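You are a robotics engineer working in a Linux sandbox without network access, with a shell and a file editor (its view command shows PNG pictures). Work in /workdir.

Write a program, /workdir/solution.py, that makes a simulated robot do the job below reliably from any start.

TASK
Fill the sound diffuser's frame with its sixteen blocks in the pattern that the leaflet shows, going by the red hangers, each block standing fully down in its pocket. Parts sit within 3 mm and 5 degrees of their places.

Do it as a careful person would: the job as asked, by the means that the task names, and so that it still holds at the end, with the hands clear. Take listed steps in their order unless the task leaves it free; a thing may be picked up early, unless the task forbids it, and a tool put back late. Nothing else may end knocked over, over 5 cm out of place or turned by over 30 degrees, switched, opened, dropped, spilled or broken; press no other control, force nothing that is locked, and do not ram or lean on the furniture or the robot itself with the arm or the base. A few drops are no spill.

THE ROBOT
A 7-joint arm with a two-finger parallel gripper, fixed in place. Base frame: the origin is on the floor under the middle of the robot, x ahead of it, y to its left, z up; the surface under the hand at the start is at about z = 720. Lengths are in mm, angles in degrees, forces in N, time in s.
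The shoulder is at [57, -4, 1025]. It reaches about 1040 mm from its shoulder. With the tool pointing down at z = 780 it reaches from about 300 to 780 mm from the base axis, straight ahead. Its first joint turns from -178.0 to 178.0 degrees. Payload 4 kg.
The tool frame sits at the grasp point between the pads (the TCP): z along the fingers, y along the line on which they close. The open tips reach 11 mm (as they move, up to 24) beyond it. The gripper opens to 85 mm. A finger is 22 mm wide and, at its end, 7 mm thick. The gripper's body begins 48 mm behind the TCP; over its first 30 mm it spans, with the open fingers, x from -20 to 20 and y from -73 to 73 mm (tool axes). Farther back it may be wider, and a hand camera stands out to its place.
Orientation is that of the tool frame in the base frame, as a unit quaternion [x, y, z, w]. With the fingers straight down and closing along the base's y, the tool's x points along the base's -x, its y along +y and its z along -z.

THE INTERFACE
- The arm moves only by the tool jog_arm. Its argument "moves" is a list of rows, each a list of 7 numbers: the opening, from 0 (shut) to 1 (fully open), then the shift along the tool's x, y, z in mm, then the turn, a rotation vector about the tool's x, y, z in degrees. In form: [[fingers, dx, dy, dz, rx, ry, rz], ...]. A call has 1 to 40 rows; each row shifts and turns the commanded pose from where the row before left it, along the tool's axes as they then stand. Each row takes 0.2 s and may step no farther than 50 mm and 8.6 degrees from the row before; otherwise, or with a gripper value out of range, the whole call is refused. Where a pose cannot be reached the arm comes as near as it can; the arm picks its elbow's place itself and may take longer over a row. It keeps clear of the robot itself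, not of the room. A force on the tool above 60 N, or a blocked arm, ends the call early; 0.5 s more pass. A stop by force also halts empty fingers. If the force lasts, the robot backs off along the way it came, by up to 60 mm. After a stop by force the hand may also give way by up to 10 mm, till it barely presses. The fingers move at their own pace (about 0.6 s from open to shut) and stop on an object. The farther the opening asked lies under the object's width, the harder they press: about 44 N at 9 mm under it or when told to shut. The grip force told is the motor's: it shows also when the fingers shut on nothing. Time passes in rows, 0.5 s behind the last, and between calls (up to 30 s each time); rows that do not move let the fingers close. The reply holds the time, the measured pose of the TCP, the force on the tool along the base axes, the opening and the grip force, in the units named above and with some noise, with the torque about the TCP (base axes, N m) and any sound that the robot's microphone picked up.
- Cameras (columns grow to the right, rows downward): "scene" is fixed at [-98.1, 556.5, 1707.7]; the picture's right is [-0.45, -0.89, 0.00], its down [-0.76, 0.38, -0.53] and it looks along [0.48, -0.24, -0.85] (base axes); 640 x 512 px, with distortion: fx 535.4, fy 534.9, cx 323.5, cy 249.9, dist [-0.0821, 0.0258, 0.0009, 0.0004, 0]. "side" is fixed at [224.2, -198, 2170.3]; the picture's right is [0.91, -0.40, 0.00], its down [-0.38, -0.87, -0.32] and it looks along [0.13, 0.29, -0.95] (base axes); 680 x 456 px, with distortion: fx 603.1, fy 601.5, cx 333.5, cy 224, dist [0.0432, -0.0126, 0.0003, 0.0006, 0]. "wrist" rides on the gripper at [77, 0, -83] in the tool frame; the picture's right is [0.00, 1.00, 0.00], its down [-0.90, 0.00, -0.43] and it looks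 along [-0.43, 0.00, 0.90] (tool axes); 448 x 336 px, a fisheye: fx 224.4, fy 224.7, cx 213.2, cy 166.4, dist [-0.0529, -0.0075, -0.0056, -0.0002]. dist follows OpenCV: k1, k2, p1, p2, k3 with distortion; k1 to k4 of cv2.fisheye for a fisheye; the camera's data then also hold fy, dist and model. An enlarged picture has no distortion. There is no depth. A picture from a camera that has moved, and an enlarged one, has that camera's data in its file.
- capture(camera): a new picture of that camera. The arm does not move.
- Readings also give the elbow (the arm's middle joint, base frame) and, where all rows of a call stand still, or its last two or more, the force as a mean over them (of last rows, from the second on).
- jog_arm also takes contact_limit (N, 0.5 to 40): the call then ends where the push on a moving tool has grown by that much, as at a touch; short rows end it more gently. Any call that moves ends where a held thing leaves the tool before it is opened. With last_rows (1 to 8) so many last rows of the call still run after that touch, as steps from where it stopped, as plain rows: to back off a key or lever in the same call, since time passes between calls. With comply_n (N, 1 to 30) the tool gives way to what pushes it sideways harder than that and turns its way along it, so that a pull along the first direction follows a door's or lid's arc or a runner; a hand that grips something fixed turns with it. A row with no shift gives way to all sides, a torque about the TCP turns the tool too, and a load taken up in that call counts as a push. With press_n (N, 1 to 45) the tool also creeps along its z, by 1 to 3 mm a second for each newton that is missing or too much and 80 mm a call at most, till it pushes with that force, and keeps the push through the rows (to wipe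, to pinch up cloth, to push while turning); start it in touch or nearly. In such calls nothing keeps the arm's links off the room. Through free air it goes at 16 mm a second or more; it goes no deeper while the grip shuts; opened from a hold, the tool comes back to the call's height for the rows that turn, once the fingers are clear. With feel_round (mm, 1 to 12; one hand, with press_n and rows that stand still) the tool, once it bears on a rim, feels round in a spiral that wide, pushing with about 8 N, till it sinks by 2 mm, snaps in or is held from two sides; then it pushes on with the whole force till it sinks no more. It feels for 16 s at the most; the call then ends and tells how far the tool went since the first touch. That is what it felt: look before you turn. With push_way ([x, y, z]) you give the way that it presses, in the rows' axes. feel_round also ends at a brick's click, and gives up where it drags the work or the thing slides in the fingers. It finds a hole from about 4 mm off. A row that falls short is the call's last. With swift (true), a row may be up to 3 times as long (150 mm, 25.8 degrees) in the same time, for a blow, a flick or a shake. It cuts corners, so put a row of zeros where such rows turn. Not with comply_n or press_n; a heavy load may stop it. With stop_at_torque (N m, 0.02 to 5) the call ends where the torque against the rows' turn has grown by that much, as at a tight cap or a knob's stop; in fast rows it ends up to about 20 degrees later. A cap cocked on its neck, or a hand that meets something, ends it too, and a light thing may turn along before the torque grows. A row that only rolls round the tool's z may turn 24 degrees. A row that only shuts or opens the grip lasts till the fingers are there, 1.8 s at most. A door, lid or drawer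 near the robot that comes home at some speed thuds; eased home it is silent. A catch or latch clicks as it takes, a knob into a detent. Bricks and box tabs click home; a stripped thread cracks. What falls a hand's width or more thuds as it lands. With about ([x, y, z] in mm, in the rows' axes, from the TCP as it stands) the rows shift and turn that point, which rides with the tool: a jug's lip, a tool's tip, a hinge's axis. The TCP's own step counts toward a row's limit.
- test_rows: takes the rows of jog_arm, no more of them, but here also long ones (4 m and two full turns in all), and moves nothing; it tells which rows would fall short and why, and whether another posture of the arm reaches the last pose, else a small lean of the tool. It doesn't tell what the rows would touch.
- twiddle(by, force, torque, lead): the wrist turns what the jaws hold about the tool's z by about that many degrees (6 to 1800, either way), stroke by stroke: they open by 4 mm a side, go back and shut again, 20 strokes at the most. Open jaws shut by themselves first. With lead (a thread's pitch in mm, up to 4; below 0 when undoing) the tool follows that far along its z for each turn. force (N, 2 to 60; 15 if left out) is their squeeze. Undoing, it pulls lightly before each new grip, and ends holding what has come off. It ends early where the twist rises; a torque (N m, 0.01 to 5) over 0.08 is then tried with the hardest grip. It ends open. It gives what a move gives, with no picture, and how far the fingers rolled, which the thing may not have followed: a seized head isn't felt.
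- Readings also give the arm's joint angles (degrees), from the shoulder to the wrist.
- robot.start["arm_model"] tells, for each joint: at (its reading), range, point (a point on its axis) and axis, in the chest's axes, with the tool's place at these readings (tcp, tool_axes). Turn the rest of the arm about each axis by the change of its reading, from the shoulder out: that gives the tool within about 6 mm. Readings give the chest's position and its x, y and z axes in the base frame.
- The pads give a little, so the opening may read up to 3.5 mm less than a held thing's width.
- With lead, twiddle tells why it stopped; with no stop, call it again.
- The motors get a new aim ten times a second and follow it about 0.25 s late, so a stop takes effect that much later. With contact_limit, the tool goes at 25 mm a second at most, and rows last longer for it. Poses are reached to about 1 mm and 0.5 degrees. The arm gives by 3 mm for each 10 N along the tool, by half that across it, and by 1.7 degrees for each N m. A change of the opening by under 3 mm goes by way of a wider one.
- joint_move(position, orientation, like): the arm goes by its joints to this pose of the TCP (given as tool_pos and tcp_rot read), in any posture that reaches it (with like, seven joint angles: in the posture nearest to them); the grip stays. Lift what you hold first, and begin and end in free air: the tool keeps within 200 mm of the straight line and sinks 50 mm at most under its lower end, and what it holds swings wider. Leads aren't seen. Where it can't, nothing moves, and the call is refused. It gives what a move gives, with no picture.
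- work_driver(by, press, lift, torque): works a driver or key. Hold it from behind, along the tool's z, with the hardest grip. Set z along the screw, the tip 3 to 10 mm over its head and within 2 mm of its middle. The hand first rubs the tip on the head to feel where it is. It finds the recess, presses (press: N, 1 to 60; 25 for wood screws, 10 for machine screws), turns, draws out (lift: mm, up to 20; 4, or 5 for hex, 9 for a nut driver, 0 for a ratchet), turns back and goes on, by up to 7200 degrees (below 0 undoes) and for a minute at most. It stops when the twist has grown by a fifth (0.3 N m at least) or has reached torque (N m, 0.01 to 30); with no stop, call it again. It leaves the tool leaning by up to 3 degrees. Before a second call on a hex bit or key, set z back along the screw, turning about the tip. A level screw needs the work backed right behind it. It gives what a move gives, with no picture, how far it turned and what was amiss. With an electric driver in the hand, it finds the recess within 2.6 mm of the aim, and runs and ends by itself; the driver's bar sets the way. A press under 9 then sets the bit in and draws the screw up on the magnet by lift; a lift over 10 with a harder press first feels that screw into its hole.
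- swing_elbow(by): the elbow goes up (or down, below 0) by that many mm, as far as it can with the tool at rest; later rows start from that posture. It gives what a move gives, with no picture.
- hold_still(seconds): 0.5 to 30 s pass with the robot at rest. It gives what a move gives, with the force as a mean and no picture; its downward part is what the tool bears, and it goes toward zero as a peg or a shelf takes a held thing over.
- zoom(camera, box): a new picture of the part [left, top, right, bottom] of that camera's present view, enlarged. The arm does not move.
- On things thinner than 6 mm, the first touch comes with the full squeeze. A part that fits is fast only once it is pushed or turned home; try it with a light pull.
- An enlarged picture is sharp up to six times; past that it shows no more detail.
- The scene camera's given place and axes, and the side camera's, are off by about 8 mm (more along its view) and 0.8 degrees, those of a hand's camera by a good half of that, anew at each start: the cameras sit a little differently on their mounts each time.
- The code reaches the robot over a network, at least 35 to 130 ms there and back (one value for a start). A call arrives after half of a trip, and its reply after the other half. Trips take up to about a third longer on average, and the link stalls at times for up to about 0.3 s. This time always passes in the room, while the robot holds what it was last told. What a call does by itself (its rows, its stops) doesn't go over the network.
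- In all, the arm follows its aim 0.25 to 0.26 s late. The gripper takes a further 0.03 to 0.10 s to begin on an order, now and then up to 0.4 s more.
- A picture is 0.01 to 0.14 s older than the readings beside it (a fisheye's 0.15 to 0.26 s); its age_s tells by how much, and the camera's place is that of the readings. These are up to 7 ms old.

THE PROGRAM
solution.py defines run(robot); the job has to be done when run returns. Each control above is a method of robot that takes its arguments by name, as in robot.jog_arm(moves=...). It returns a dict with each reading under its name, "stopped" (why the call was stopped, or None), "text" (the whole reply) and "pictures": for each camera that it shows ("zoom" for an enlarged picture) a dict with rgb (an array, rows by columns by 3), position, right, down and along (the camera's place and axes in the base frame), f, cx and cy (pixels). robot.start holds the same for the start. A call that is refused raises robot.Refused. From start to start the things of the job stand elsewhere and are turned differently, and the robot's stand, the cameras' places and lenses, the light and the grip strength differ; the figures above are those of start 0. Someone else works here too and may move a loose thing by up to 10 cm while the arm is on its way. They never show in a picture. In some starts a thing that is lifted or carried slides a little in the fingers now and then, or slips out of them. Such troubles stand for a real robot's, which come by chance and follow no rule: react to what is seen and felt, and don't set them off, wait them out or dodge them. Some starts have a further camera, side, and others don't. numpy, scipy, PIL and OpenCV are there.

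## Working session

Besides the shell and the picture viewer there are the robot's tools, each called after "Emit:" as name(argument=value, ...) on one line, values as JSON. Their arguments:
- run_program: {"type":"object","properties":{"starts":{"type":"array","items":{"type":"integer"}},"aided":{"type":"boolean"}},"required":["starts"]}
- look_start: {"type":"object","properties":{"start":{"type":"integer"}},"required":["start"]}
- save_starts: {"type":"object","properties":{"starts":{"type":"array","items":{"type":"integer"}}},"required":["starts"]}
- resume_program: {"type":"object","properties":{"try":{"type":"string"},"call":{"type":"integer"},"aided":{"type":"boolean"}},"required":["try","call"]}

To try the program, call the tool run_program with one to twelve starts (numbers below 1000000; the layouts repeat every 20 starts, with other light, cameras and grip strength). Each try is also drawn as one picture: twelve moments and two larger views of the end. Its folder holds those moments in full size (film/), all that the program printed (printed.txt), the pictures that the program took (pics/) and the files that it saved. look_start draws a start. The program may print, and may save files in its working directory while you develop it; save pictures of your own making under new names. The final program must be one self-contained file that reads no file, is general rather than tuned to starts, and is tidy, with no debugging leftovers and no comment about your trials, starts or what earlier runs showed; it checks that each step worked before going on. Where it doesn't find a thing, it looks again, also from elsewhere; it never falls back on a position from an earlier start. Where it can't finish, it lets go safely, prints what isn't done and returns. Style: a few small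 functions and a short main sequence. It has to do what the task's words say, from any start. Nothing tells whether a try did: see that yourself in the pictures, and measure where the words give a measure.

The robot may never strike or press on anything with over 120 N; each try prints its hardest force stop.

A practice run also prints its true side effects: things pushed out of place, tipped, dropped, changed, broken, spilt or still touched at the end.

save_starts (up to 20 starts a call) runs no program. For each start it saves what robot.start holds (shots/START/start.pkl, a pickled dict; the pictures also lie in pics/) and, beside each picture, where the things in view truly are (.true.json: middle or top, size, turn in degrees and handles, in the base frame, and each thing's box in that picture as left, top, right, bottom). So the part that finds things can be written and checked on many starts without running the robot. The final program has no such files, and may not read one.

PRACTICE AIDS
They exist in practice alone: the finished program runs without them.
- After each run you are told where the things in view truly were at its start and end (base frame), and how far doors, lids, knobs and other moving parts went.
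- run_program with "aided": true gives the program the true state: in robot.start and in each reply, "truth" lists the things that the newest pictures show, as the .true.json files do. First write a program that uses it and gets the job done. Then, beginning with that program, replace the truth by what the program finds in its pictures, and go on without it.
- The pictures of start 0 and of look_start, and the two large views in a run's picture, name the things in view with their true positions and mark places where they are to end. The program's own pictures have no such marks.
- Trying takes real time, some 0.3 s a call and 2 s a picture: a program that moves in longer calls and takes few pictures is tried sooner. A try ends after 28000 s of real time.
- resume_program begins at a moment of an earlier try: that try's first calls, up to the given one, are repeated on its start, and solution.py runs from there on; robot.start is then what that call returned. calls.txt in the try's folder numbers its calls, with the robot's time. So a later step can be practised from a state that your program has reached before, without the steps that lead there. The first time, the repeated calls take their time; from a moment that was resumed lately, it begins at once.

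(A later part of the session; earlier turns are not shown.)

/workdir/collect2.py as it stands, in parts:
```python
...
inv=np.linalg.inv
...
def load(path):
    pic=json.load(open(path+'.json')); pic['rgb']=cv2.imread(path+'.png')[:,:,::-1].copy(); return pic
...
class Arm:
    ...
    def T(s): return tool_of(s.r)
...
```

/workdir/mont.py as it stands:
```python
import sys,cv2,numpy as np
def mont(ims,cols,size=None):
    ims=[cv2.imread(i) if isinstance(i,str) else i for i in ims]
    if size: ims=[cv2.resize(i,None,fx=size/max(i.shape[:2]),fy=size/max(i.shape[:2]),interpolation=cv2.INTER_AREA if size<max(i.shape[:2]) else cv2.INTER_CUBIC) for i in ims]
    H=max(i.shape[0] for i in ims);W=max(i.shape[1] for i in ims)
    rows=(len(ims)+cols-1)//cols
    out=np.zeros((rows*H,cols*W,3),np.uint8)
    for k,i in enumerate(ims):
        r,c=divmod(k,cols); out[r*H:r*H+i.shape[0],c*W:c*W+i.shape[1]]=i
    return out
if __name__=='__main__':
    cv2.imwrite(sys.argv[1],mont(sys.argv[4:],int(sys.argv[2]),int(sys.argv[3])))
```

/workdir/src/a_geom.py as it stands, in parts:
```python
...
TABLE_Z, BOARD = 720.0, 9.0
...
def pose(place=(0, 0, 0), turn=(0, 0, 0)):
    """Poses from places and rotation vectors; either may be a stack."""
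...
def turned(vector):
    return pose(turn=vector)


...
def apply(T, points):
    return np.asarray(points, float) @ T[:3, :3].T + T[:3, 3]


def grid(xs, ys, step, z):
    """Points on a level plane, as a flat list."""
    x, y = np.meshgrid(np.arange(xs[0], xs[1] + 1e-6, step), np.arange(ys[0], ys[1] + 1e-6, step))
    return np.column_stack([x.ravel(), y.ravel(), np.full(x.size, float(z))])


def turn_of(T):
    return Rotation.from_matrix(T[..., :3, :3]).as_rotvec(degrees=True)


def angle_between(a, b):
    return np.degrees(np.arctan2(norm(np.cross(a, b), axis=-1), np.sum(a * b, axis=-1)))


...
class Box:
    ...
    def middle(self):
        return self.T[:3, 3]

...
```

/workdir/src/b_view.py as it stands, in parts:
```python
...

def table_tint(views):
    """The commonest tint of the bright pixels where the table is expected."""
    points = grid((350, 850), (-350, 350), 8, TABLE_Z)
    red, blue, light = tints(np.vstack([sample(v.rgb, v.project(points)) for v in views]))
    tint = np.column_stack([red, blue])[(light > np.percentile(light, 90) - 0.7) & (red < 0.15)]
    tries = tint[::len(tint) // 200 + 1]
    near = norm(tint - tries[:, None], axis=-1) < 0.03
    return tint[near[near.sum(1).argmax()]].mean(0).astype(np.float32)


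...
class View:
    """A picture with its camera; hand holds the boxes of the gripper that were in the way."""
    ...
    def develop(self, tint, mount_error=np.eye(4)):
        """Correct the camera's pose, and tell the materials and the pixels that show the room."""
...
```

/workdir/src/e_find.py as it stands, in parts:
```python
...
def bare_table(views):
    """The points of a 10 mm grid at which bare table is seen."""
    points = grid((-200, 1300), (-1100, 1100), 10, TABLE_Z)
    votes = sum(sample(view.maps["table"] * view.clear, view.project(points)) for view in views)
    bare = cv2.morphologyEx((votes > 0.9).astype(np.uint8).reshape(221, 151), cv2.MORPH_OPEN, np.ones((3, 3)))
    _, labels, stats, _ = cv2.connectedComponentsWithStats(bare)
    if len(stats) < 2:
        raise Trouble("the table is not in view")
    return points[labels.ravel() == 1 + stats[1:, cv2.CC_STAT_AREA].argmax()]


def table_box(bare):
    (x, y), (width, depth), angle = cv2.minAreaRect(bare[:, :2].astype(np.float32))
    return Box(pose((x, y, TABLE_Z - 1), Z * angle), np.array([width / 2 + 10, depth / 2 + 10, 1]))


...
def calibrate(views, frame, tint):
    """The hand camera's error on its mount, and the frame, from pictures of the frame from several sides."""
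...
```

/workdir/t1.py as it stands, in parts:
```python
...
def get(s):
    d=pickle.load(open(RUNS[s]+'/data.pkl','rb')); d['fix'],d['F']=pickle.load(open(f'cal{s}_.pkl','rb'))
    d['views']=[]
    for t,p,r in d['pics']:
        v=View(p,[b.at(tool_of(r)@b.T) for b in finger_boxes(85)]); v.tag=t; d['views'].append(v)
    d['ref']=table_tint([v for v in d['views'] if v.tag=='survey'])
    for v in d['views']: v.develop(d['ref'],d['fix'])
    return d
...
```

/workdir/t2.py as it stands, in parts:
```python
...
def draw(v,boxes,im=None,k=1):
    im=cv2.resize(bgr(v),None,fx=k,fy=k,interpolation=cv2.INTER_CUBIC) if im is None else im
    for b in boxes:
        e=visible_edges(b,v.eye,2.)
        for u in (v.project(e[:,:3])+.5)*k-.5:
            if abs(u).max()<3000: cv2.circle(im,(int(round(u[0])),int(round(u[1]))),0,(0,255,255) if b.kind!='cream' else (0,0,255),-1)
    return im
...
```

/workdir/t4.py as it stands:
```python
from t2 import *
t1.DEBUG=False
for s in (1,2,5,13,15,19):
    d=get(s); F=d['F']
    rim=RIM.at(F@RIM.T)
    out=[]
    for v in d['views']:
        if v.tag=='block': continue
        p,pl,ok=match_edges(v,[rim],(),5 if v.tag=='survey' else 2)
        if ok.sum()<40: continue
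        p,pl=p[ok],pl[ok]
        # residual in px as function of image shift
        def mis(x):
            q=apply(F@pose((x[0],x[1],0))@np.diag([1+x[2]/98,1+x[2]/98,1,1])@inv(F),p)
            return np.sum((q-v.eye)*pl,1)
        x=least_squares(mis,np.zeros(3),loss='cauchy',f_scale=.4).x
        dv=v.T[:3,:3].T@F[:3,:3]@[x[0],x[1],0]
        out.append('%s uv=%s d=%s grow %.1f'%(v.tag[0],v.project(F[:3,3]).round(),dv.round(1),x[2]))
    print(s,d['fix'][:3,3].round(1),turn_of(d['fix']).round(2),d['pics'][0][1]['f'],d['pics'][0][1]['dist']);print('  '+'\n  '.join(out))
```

View /workdir/pics/m.png

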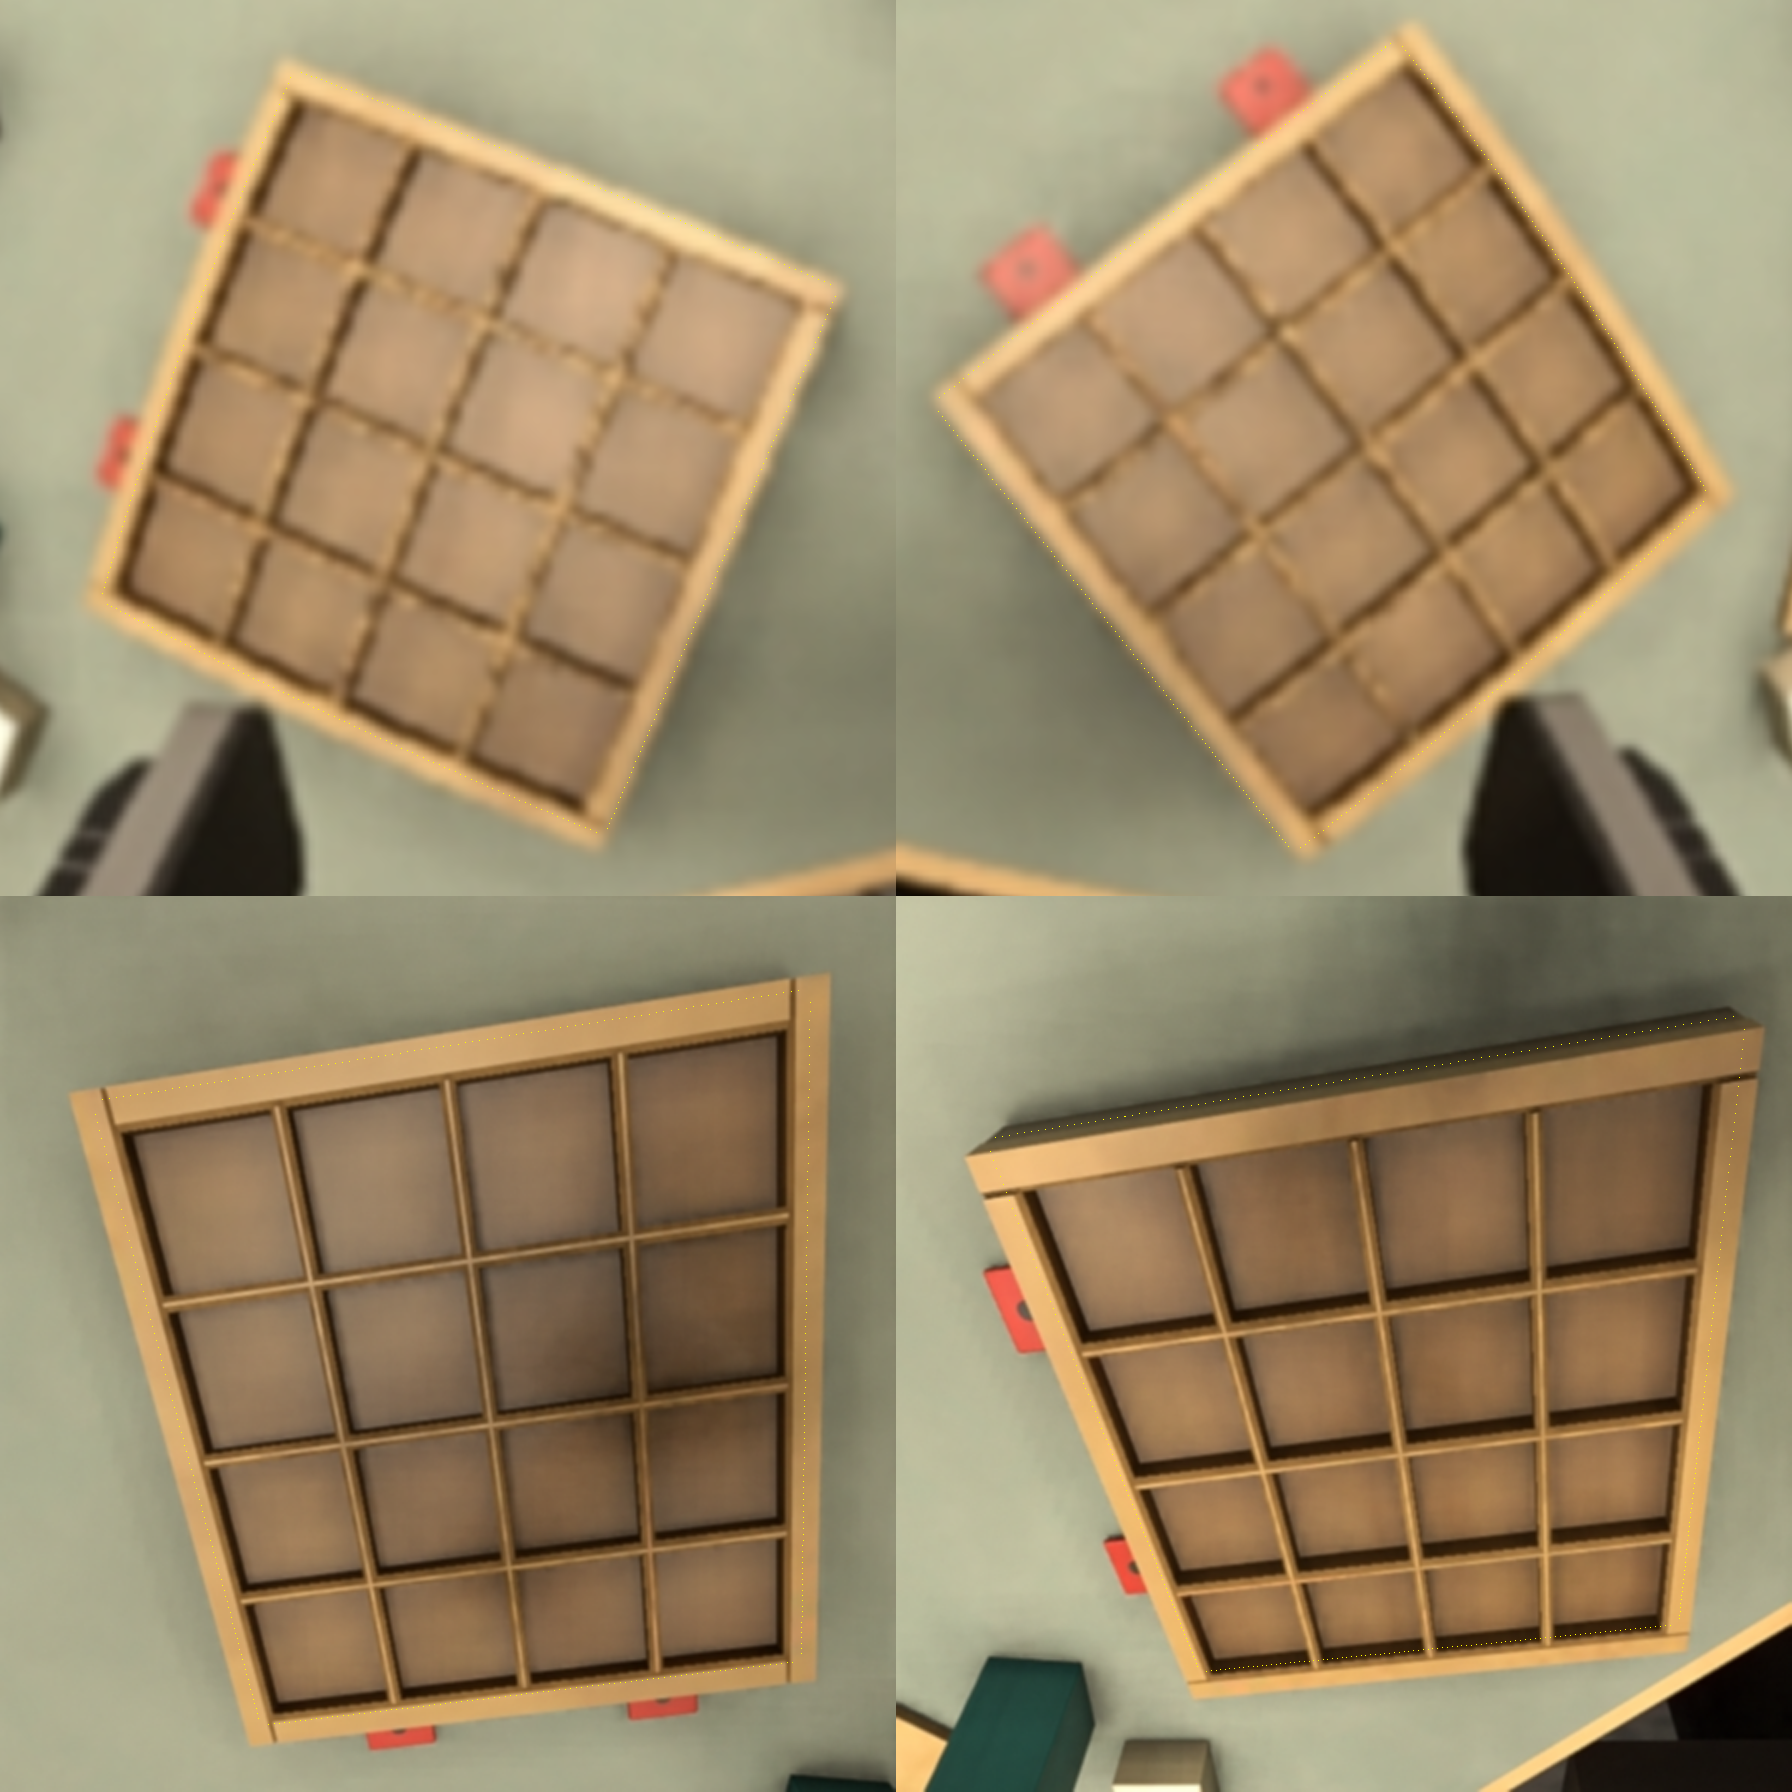

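```bash
cd /workdir && sed -i "s/F=d\['F'\]$/F=d['F']@pose((0,0,16))/; s/(),5 if/(),3 if/" t4.py && python t4.py | grep -v "  f uv"
```

```text
1 [-4.6  0.5 -5.6] [-0.06 -0.01 -0.34] 224.4 [-0.0529 -0.0075 -0.0056 -0.0002]
  s uv=[104. 221.] d=[3.2 2.1 0.2] grow 0.3
  s uv=[163. 189.] d=[1.1 0.6 0.1] grow -0.2
  s uv=[259. 187.] d=[ 1.5 -1.8 -0.2] grow 0.1
  s uv=[322. 221.] d=[ 2.6 -3.3 -0.3] grow 0.4
  s uv=[249. 270.] d=[-2.9 -2.7 -0.3] grow -3.5
2 [ 1.2 -1.9  1.6] [0.16 0.09 0.33] 224.4 [-0.0529 -0.0075 -0.0056 -0.0002]
  s uv=[ 73. 185.] d=[-1.2 -0.3 -0. ] grow 1.3
  s uv=[151. 136.] d=[-2.  -2.5 -0.2] grow 0.1
  s uv=[275. 135.] d=[-1.7 -0.1 -0. ] grow -0.4
  s uv=[353. 183.] d=[-3.5  0.6  0. ] grow 0.1
  s uv=[265. 231.] d=[-3.4 -0.2 -0. ] grow -0.3
  s uv=[163. 230.] d=[-0.8  0.6  0.1] grow 2.9
5 [-0.6  1.6 -8.8] [-0.02 -0.02  0.19] 224.4 [-0.0529 -0.0075 -0.0056 -0.0002]
  s uv=[ 81. 193.] d=[-1.5 -1.8 -0.2] grow 0.8
  s uv=[153. 144.] d=[-1.1 -1.3 -0.1] grow 0.1
  s uv=[269. 144.] d=[-0.8 -1.  -0.1] grow -0.0
  s uv=[344. 189.] d=[-0.9  0.5  0.1] grow 1.0
  s uv=[256. 239.] d=[-1.4 -1.5 -0.2] grow 0.1
  s uv=[166. 237.] d=[-1.9  4.   0.4] grow 4.1
13 [ 0.3 -0.9 -2.6] [0.24 0.26 0.6 ] 224.4 [-0.0529 -0.0075 -0.0056 -0.0002]
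  s uv=[ 93. 212.] d=[-2.2 -1.2 -0.1] grow 1.2
  s uv=[160. 172.] d=[-1.7 -1.4 -0.1] grow 0.1
  s uv=[264. 172.] d=[-1.3 -0.8 -0.1] grow -0.2
  s uv=[333. 208.] d=[-2.4  0.8  0.1] grow 0.8
  s uv=[253. 261.] d=[2.4 5.2 0.5] grow 5.5
  s uv=[173. 261.] d=[-3.5 -0.4 -0.1] grow 1.3
15 [-2.3  0.5  5. ] [ 0.09  0.27 -0.43] 224.4 [-0.0529 -0.0075 -0.0056 -0.0002]
  s uv=[ 87. 199.] d=[2.6 2.2 0.2] grow 0.0
  s uv=[162. 162.] d=[ 0.7 -0.2 -0. ] grow -0.2
  s uv=[273. 163.] d=[ 1.1 -2.8 -0.3] grow 0.4
  s uv=[340. 205.] d=[-0.9 -0.7 -0.1] grow -3.8
  s uv=[259. 255.] d=[-3.7 -2.8 -0.3] grow -4.2
  s uv=[173. 253.] d=[ 3.5 -0.7 -0.1] grow 0.1
19 [-2.   0.3  9.7] [ 0.41 -0.54  0.25] 224.4 [-0.0529 -0.0075 -0.0056 -0.0002]
  s uv=[110. 234.] d=[-2.7 -2.  -0.2] grow 0.1
  s uv=[171. 205.] d=[-2.4 -1.4 -0.1] grow 0.2
  s uv=[259. 204.] d=[-1.8 -0.   0. ] grow -0.1
  s uv=[323. 232.] d=[-2.2  0.5  0.1] grow 0.4
```

```bash
cd /workdir && cat > t6.py <<'E'
from t2 import *
t1.DEBUG=False
for s in (1,2,5,13,15,19):
    d=get(s); F=d['F']@pose((0,0,16))
    fr=Box(F,FRAME_HALF,'frame')
    vs=[v for v in d['views'] if v.tag=='frame']+[v for v in d['views'] if v.tag=='survey'][:4]
    t0=time.time()
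    try: err,fr=calibrate(vs,fr,d['ref'])
    except Trouble as e: print(e); continue
    tr=[t for t in d['truth'] if 'frame' in t['name']][0]
    print(s,'old',d['fix'][:3,3].round(1),turn_of(d['fix']).round(2),'new',err[:3,3].round(1),turn_of(err).round(2),'yaw old/new/true',turn_of(F)[2].round(2),turn_of(fr.T)[2].round(2),tr['yaw'],round(time.time()-t0,1))
    pickle.dump((err,fr.T@pose((0,0,-16))),open(f'cal{s}_.pkl','wb'))
E
python t6.py;  python t4.py | grep -v "  f uv"
```

```text
1 old [-4.6  0.5 -5.6] [-0.06 -0.01 -0.34] new [-5.4 -0.4 -5.8] [-0.21 -0.04  0.26] yaw old/new/true -68.08 -68.64 -69.0 0.6
2 old [ 1.2 -1.9  1.6] [0.16 0.09 0.33] new [-0.6 -3.7  1. ] [-0.21  0.58 -0.14] yaw old/new/true 138.81 139.46 139.0 0.7
5 old [-0.6  1.6 -8.8] [-0.02 -0.02  0.19] new [-1.4  0.8 -9.1] [-0.19  0.18 -0.02] yaw old/new/true -75.75 -75.48 -76.0 0.6
13 old [ 0.3 -0.9 -2.6] [0.24 0.26 0.6 ] new [-1.  -2.5 -3.3] [-0.08  0.58  0.37] yaw old/new/true 89.29 89.63 90.0 0.5
15 old [-2.3  0.5  5. ] [ 0.09  0.27 -0.43] new [-2.5  0.4  4.5] [0.01 0.11 0.2 ] yaw old/new/true -172.03 -172.66 -173.0 0.6
19 old [-2.   0.3  9.7] [ 0.41 -0.54  0.25] new [-2.9 -0.2  9.6] [ 0.31 -0.27 -0.13] yaw old/new/true -97.82 -97.35 -98.0 0.5
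1 [-5.4 -0.4 -5.8] [-0.21 -0.04  0.26] 224.4 [-0.0529 -0.0075 -0.0056 -0.0002]
  s uv=[105. 222.] d=[ 0.2 -0.5 -0.1] grow 0.1
  s uv=[164. 189.] d=[-0.6 -0.2 -0. ] grow -0.1
  s uv=[260. 186.] d=[ 0.1 -0.5 -0.1] grow 0.2
  s uv=[322. 220.] d=[ 0.8 -0.3 -0. ] grow 0.9
  s uv=[251. 269.] d=[-0.2  0.5  0.1] grow 1.1
  s uv=[178. 272.] d=[ 0.2 -2.8 -0.3] grow -1.7
2 [-0.6 -3.7  1. ] [-0.21  0.58 -0.14] 224.4 [-0.0529 -0.0075 -0.0056 -0.0002]
  s uv=[ 71. 184.] d=[-0.2 -0.7 -0.1] grow 0.0
  s uv=[150. 135.] d=[-0.3 -0.2 -0. ] grow -0.3
  s uv=[274. 135.] d=[ 0.  -0.3 -0. ] grow -0.0
  s uv=[351. 183.] d=[-0.2 -0.9 -0.1] grow 0.2
  s uv=[331. 256.] d=[-0.3 -1.7 -0.2] grow -1.3
  s uv=[263. 231.] d=[0.3 0.7 0.1] grow 0.3
  s uv=[162. 229.] d=[-0.6  0.1  0. ] grow -0.0
  s uv=[ 92. 257.] d=[-0.2  0.9  0.1] grow 1.1
5 [-1.4  0.8 -9.1] [-0.19  0.18 -0.02] 224.4 [-0.0529 -0.0075 -0.0056 -0.0002]
  s uv=[ 80. 192.] d=[-0.  -0.3 -0. ] grow 0.5
  s uv=[153. 144.] d=[-0.4 -0.4 -0. ] grow -0.1
  s uv=[269. 144.] d=[-0.1 -1.  -0.1] grow 0.1
  s uv=[343. 189.] d=[0.9 0.2 0. ] grow 1.5
  s uv=[255. 239.] d=[ 0.1 -1.3 -0.1] grow 0.2
  s uv=[165. 236.] d=[ 0.3 -2.  -0.2] grow -0.8
13 [-1.  -2.5 -3.3] [-0.08  0.58  0.37] 224.4 [-0.0529 -0.0075 -0.0056 -0.0002]
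  s uv=[ 92. 211.] d=[0.2 0.7 0.1] grow 0.9
  s uv=[159. 171.] d=[-0.4 -0.2 -0. ] grow -0.0
  s uv=[263. 172.] d=[-0.  -0.4 -0. ] grow 0.1
  s uv=[332. 208.] d=[0.3 1.6 0.2] grow 1.8
  s uv=[252. 260.] d=[ 0.1 -0.9 -0.1] grow -0.2
  s uv=[172. 261.] d=[-0.9 -0.1 -0. ] grow 0.4
15 [-2.5  0.4  4.5] [0.01 0.11 0.2 ] 224.4 [-0.0529 -0.0075 -0.0056 -0.0002]
  s uv=[ 89. 201.] d=[ 0.1 -0.1 -0. ] grow 0.3
  s uv=[162. 163.] d=[-0.6 -0.8 -0.1] grow -0.1
  s uv=[274. 162.] d=[-0.3 -1.  -0.1] grow 0.3
  s uv=[341. 204.] d=[ 0.6 -0.3 -0. ] grow 1.1
  s uv=[261. 254.] d=[-0.7  0.7  0.1] grow 1.3
  s uv=[175. 254.] d=[-0.  -1.2 -0.1] grow 0.0
19 [-2.9 -0.2  9.6] [ 0.31 -0.27 -0.13] 224.4 [-0.0529 -0.0075 -0.0056 -0.0002]
  s uv=[109. 233.] d=[ 0.1 -0.1 -0. ] grow -0.1
  s uv=[170. 204.] d=[-0.7 -0.5 -0. ] grow 0.1
  s uv=[258. 204.] d=[-0.  -0.1 -0. ] grow 0.2
  s uv=[322. 232.] d=[0.7 0.2 0. ] grow 1.1
  s uv=[180. 286.] d=[ 0.6 -1.6 -0.1] grow -0.9
```

```bash
cd /workdir && df -h . | tail -1 && python -c "
import pickle,json,numpy as np
for s in range(20):
    st=pickle.load(open(f'shots/{s}/start.pkl','rb')); m=st['arm_model']
    if s==0: print(m); print(st.keys())
    import glob
    tr=json.load(open(glob.glob(f'shots/{s}/pics/*scene.true.json')[0]))
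    if s==0: print(type(tr), str(tr)[:400])
    print(s,st['tool_pos'],np.round(m['point'][0]),np.round(m['point'][1]),st['chest position'],list(st['pictures']))
"
```

```text
/dev/vda        252G  1.6G   80G   2% /
{'at': [-33.28, 27.45, -73.18, 85.29, 26.24, 86.54, 140.37], 'range': [[-175.0, 175.0], [-126.0, 126.0], [-175.0, 175.0], [2.0, 145.0], [-175.0, 175.0], [-117.0, 117.0], [-175.0, 175.0]], 'point': [[60.0, 0.0, -128.4], [57.0, -4.5, 0.0], [134.6, -63.0, 186.7], [212.2, -111.7, 376.2], [369.0, 25.4, 366.5], [450.3, 93.0, 360.2], [450.3, 93.1, 192.7]], 'axis': [[0.0, 0.0, 1.0], [0.5487, 0.836, 0.0], [-0.3854, 0.2529, -0.8874], [-0.5514, 0.708, 0.4412], [-0.7691, -0.6363, 0.06], [-0.6375, 0.7705, -0.0001], [-0.0004, -0.0002, 1.0]], 'slides': [False, False, False, False, False, False, False], 'tcp': [450.3, 93.1, 50.7], 'tool_axes': [[-1.0, 0.0004, -0.0004], [0.0004, 1.0, 0.0002], [0.0004, 0.0002, -1.0]]}
dict_keys(['stopped', 'text', 'time', 'tool_pos', 'tcp_rot', 'force', 'wrist_torque', 'gripper_width', 'grip_force', 'joint angles', 'elbow', 'chest position', 'chest axes', 'pictures', 'arm_model'])
<class 'dict'> {'time_s': 0.0, 'things': [{'name': 'diffuser frame', 'centre': [492.0, 294.0, 736.0], 'size': [196.0, 218.0, 32.0], 'yaw': -165.0, 'tilt': 0, 'foot_top_z': [720.0, 752.0], 'box': [246, 176, 375, 288]}, {'name': 'low diffuser block', 'centre': [600.0, -63.0, 735.0], 'size': [40.0, 40.0, 30.0], 'yaw': -24.0, 'tilt': 0, 'foot_top_z': [720.0, 750.0], 'box': [409, 134, 429, 154]}, {'name': 'medium dif
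0 [450.5, 92.8, 1075.4] [  60.    0. -128.] [57. -4.  0.] [0.1, -0.1, 1024.8] ['scene', 'wrist', 'side']
1 [484.9, -218.6, 1065.3] [  60.    0. -128.] [60. -5.  0.] [-0.1, -0.0, 1024.8] ['scene', 'wrist', 'side']
2 [19.8, 459.2, 987.1] [  60.    0. -128.] [65.  0.  0.] [-0.1, 0.0, 1024.8] ['scene', 'wrist', 'side']
3 [458.2, 39.7, 1069.8] [  60.    0. -128.] [56. -4.  0.] [0.1, -0.1, 1024.9] ['scene', 'wrist', 'side']
4 [211.3, -408.2, 1044.6] [  60.    0. -128.] [55. -2.  0.] [0.2, -0.2, 1024.8] ['scene', 'wrist', 'side']
5 [437.3, -322.4, 987.2] [  60.    0. -128.] [57. -4.  0.] [0.1, -0.1, 1024.8] ['scene', 'wrist', 'side']
6 [408.8, 258.9, 1057.6] [  60.    0. -128.] [62. -5.  0.] [0.0, 0.1, 1024.9] ['scene', 'wrist', 'side']
7 [415.0, 197.9, 1014.3] [  60.    0. -128.] [60. -5.  0.] [-0.1, -0.1, 1024.8] ['scene', 'wrist', 'side']
8 [235.1, -417.5, 995.4] [  60.    0. -128.] [55. -2.  0.] [-0.0, 0.0, 1024.8] ['scene', 'wrist', 'side']
9 [459.7, 4.3, 1021.5] [  60.    0. -128.] [64. -3.  0.] [0.0, -0.0, 1024.7] ['scene', 'wrist', 'side']
10 [541.3, 47.1, 1010.9] [  60.    0. -128.] [58. -5.  0.] [0.0, -0.0, 1024.8] ['scene', 'wrist', 'side']
11 [447.4, -308.9, 985.2] [  60.    0. -128.] [57. -5.  0.] [0.0, 0.1, 1024.9] ['scene', 'wrist', 'side']
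12 [450.2, 95.0, 1074.4] [  60.    0. -128.] [58. -5.  0.] [-0.1, 0.1, 1024.8] ['scene', 'wrist', 'side']
13 [459.9, -0.8, 1049.3] [  60.    0. -128.] [64. -3.  0.] [-0.1, 0.0, 1024.9] ['scene', 'wrist', 'side']
14 [458.1, 39.5, 1060.3] [  60.    0. -128.] [57. -4.  0.] [0.0, 0.0, 1024.9] ['scene', 'wrist', 'side']
15 [237.0, 418.0, 1048.0] [  60.    0. -128.] [65. -2.  0.] [-0.0, -0.0, 1024.9] ['scene', 'wrist', 'side']
16 [475.6, 262.9, 1047.7] [  60.    0. -128.] [62. -5.  0.] [0.1, 0.1, 1024.8] ['scene', 'wrist', 'side']
17 [471.4, -270.5, 1029.8] [  60.    0. -128.] [59. -5.  0.] [0.1, -0.0, 1024.8] ['scene', 'wrist', 'side']
18 [417.7, 154.3, 1048.9] [  60.    0. -128.] [58. -5.  0.] [-0.1, -0.1, 1024.8] ['scene', 'wrist', 'side']
19 [510.9, 35.8, 970.2] [  60.    0. -128.] [57. -4.  0.] [0.1, -0.1, 1024.9] ['scene', 'wrist', 'side']
```

```bash
cd /workdir && python - <<'E'
import re
s=open('src/b_view.py').read()
s=s.replace('''def table_tint(views):
    """The commonest tint of the bright pixels where the table is expected."""
    points = grid((350, 850), (-350, 350), 8, TABLE_Z)
''','''def table_tint(views, bearing):
    """The commonest tint of the bright pixels where the table is expected."""
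    points = apply(turned(Z * bearing), grid((380, 850), (-300, 300), 8, TABLE_Z))
''')
open('src/b_view.py','w').write(s)
s=open('src/e_find.py').read()
s=s.replace("grid((-200, 1300), (-1100, 1100), 10, TABLE_Z)","grid((-1300, 1300), (-1300, 1300), 10, TABLE_Z)").replace("reshape(221, 151)","reshape(261, 261)")
open('src/e_find.py','w').write(s)
s=open('src/a_geom.py').read()
s=s.replace('''def angle_between''','''def heading(v):
    return np.degrees(np.arctan2(v[..., 1], v[..., 0]))


def angle_between''')
open('src/a_geom.py','w').write(s)
s=open('t1.py').read()
s=s.replace("if v.tag=='survey'])","if v.tag=='survey'],heading(d['F'][:3,3]))")
open('t1.py','w').write(s)
E
cat > t7.py <<'E'
from t2 import *
import json
ims=[]
for s in range(20):
    st=pickle.load(open(f'shots/{s}/start.pkl','rb'))
    tr=json.load(open(glob.glob(f'shots/{s}/pics/*scene.true.json')[0]))['things']
    v=View(st['pictures']['scene']); h=heading(np.array(st['tool_pos']))
    v.develop(table_tint([v],h)); bare=bare_table([v]); tb=table_box(bare)
    c=np.array([t['centre'] for t in tr]); b=heading(tb.middle)
    rel=heading(c-[60,0,0])-b
    loc=apply(inv(tb.T),c)
    print(s,'hand',round(h),'table',tb.middle[:2].round(),tb.half[:2].round(),round(turn_of(tb.T)[2]),'bear',round(b),'frame',round(rel[0]),'rel',rel.min().round(),rel.max().round(),'edge',(tb.half[:2]-abs(loc[:,:2])).min().round())
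    ims.append(draw(v,[tb])); 
cv2.imwrite('pics/m.png',mont(ims,5,380))
E
python t7.py
```

```text
0 hand 12 table [595. 412.] [396. 682.] 46 bear 35 frame 0 rel -43.0 45.0 edge 60.0
1 hand -24 table [ 580. -115.] [675. 380.] 90 bear -11 frame -9 rel -53.0 53.0 edge 108.0
2 hand 88 table [468. 482.] [385. 692.] 45 bear 46 frame 0 rel -46.0 40.0 edge 158.0
3 hand 5 table [648.  -1.] [387. 696.] 1 bear 0 frame -6 rel -50.0 46.0 edge 83.0
4 hand -63 table [ 600. -190.] [700. 390.] 90 bear -18 frame -11 rel -50.0 54.0 edge 68.0
5 hand -36 table [ 710. -240.] [390. 490.] 0 bear -19 frame 8 rel -31.0 67.0 edge -193.0
6 hand 32 table [ 625. -135.] [685. 385.] 90 bear -12 frame -7 rel -46.0 49.0 edge 100.0
7 hand 25 table [ 665. -225.] [445. 395.] 90 bear -19 frame 15 rel -33.0 67.0 edge -186.0
8 hand -61 table [ 658. -154.] [397. 705.] 1 bear -13 frame -9 rel -44.0 43.0 edge 111.0
9 hand 1 table [595. -60.] [385. 660.] 0 bear -6 frame -4 rel -53.0 58.0 edge 91.0
10 hand 5 table [ 625. -155.] [685. 385.] 90 bear -14 frame -1 rel -44.0 55.0 edge 164.0
11 hand -35 table [638. -73.] [385. 675.] 1 bear -7 frame -2 rel -47.0 46.0 edge 92.0
12 hand 12 table [625. -55.] [685. 385.] 90 bear -5 frame 0 rel -53.0 52.0 edge 72.0
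13 hand 0 table [415. 115.] [565. 165.] 90 bear 15 frame -16 rel -65.0 37.0 edge -99.0
14 hand 5 table [577. 414.] [397. 705.] 44 bear 36 frame -1 rel -38.0 53.0 edge 86.0
15 hand 60 table [530. 430.] [385. 653.] 45 bear 39 frame 6 rel -41.0 52.0 edge 125.0
16 hand 29 table [640.   5.] [685. 390.] 90 bear 0 frame 4 rel -52.0 49.0 edge 117.0
17 hand -30 table [650. -55.] [725. 410.] 90 bear -5 frame 9 rel -56.0 57.0 edge 42.0
18 hand 20 table [655.  60.] [690. 395.] 90 bear 5 frame -1 rel -57.0 44.0 edge 103.0
19 hand 4 table [ 582. -118.] [391. 675.] 1 bear -11 frame -8 rel -48.0 49.0 edge 89.0
```

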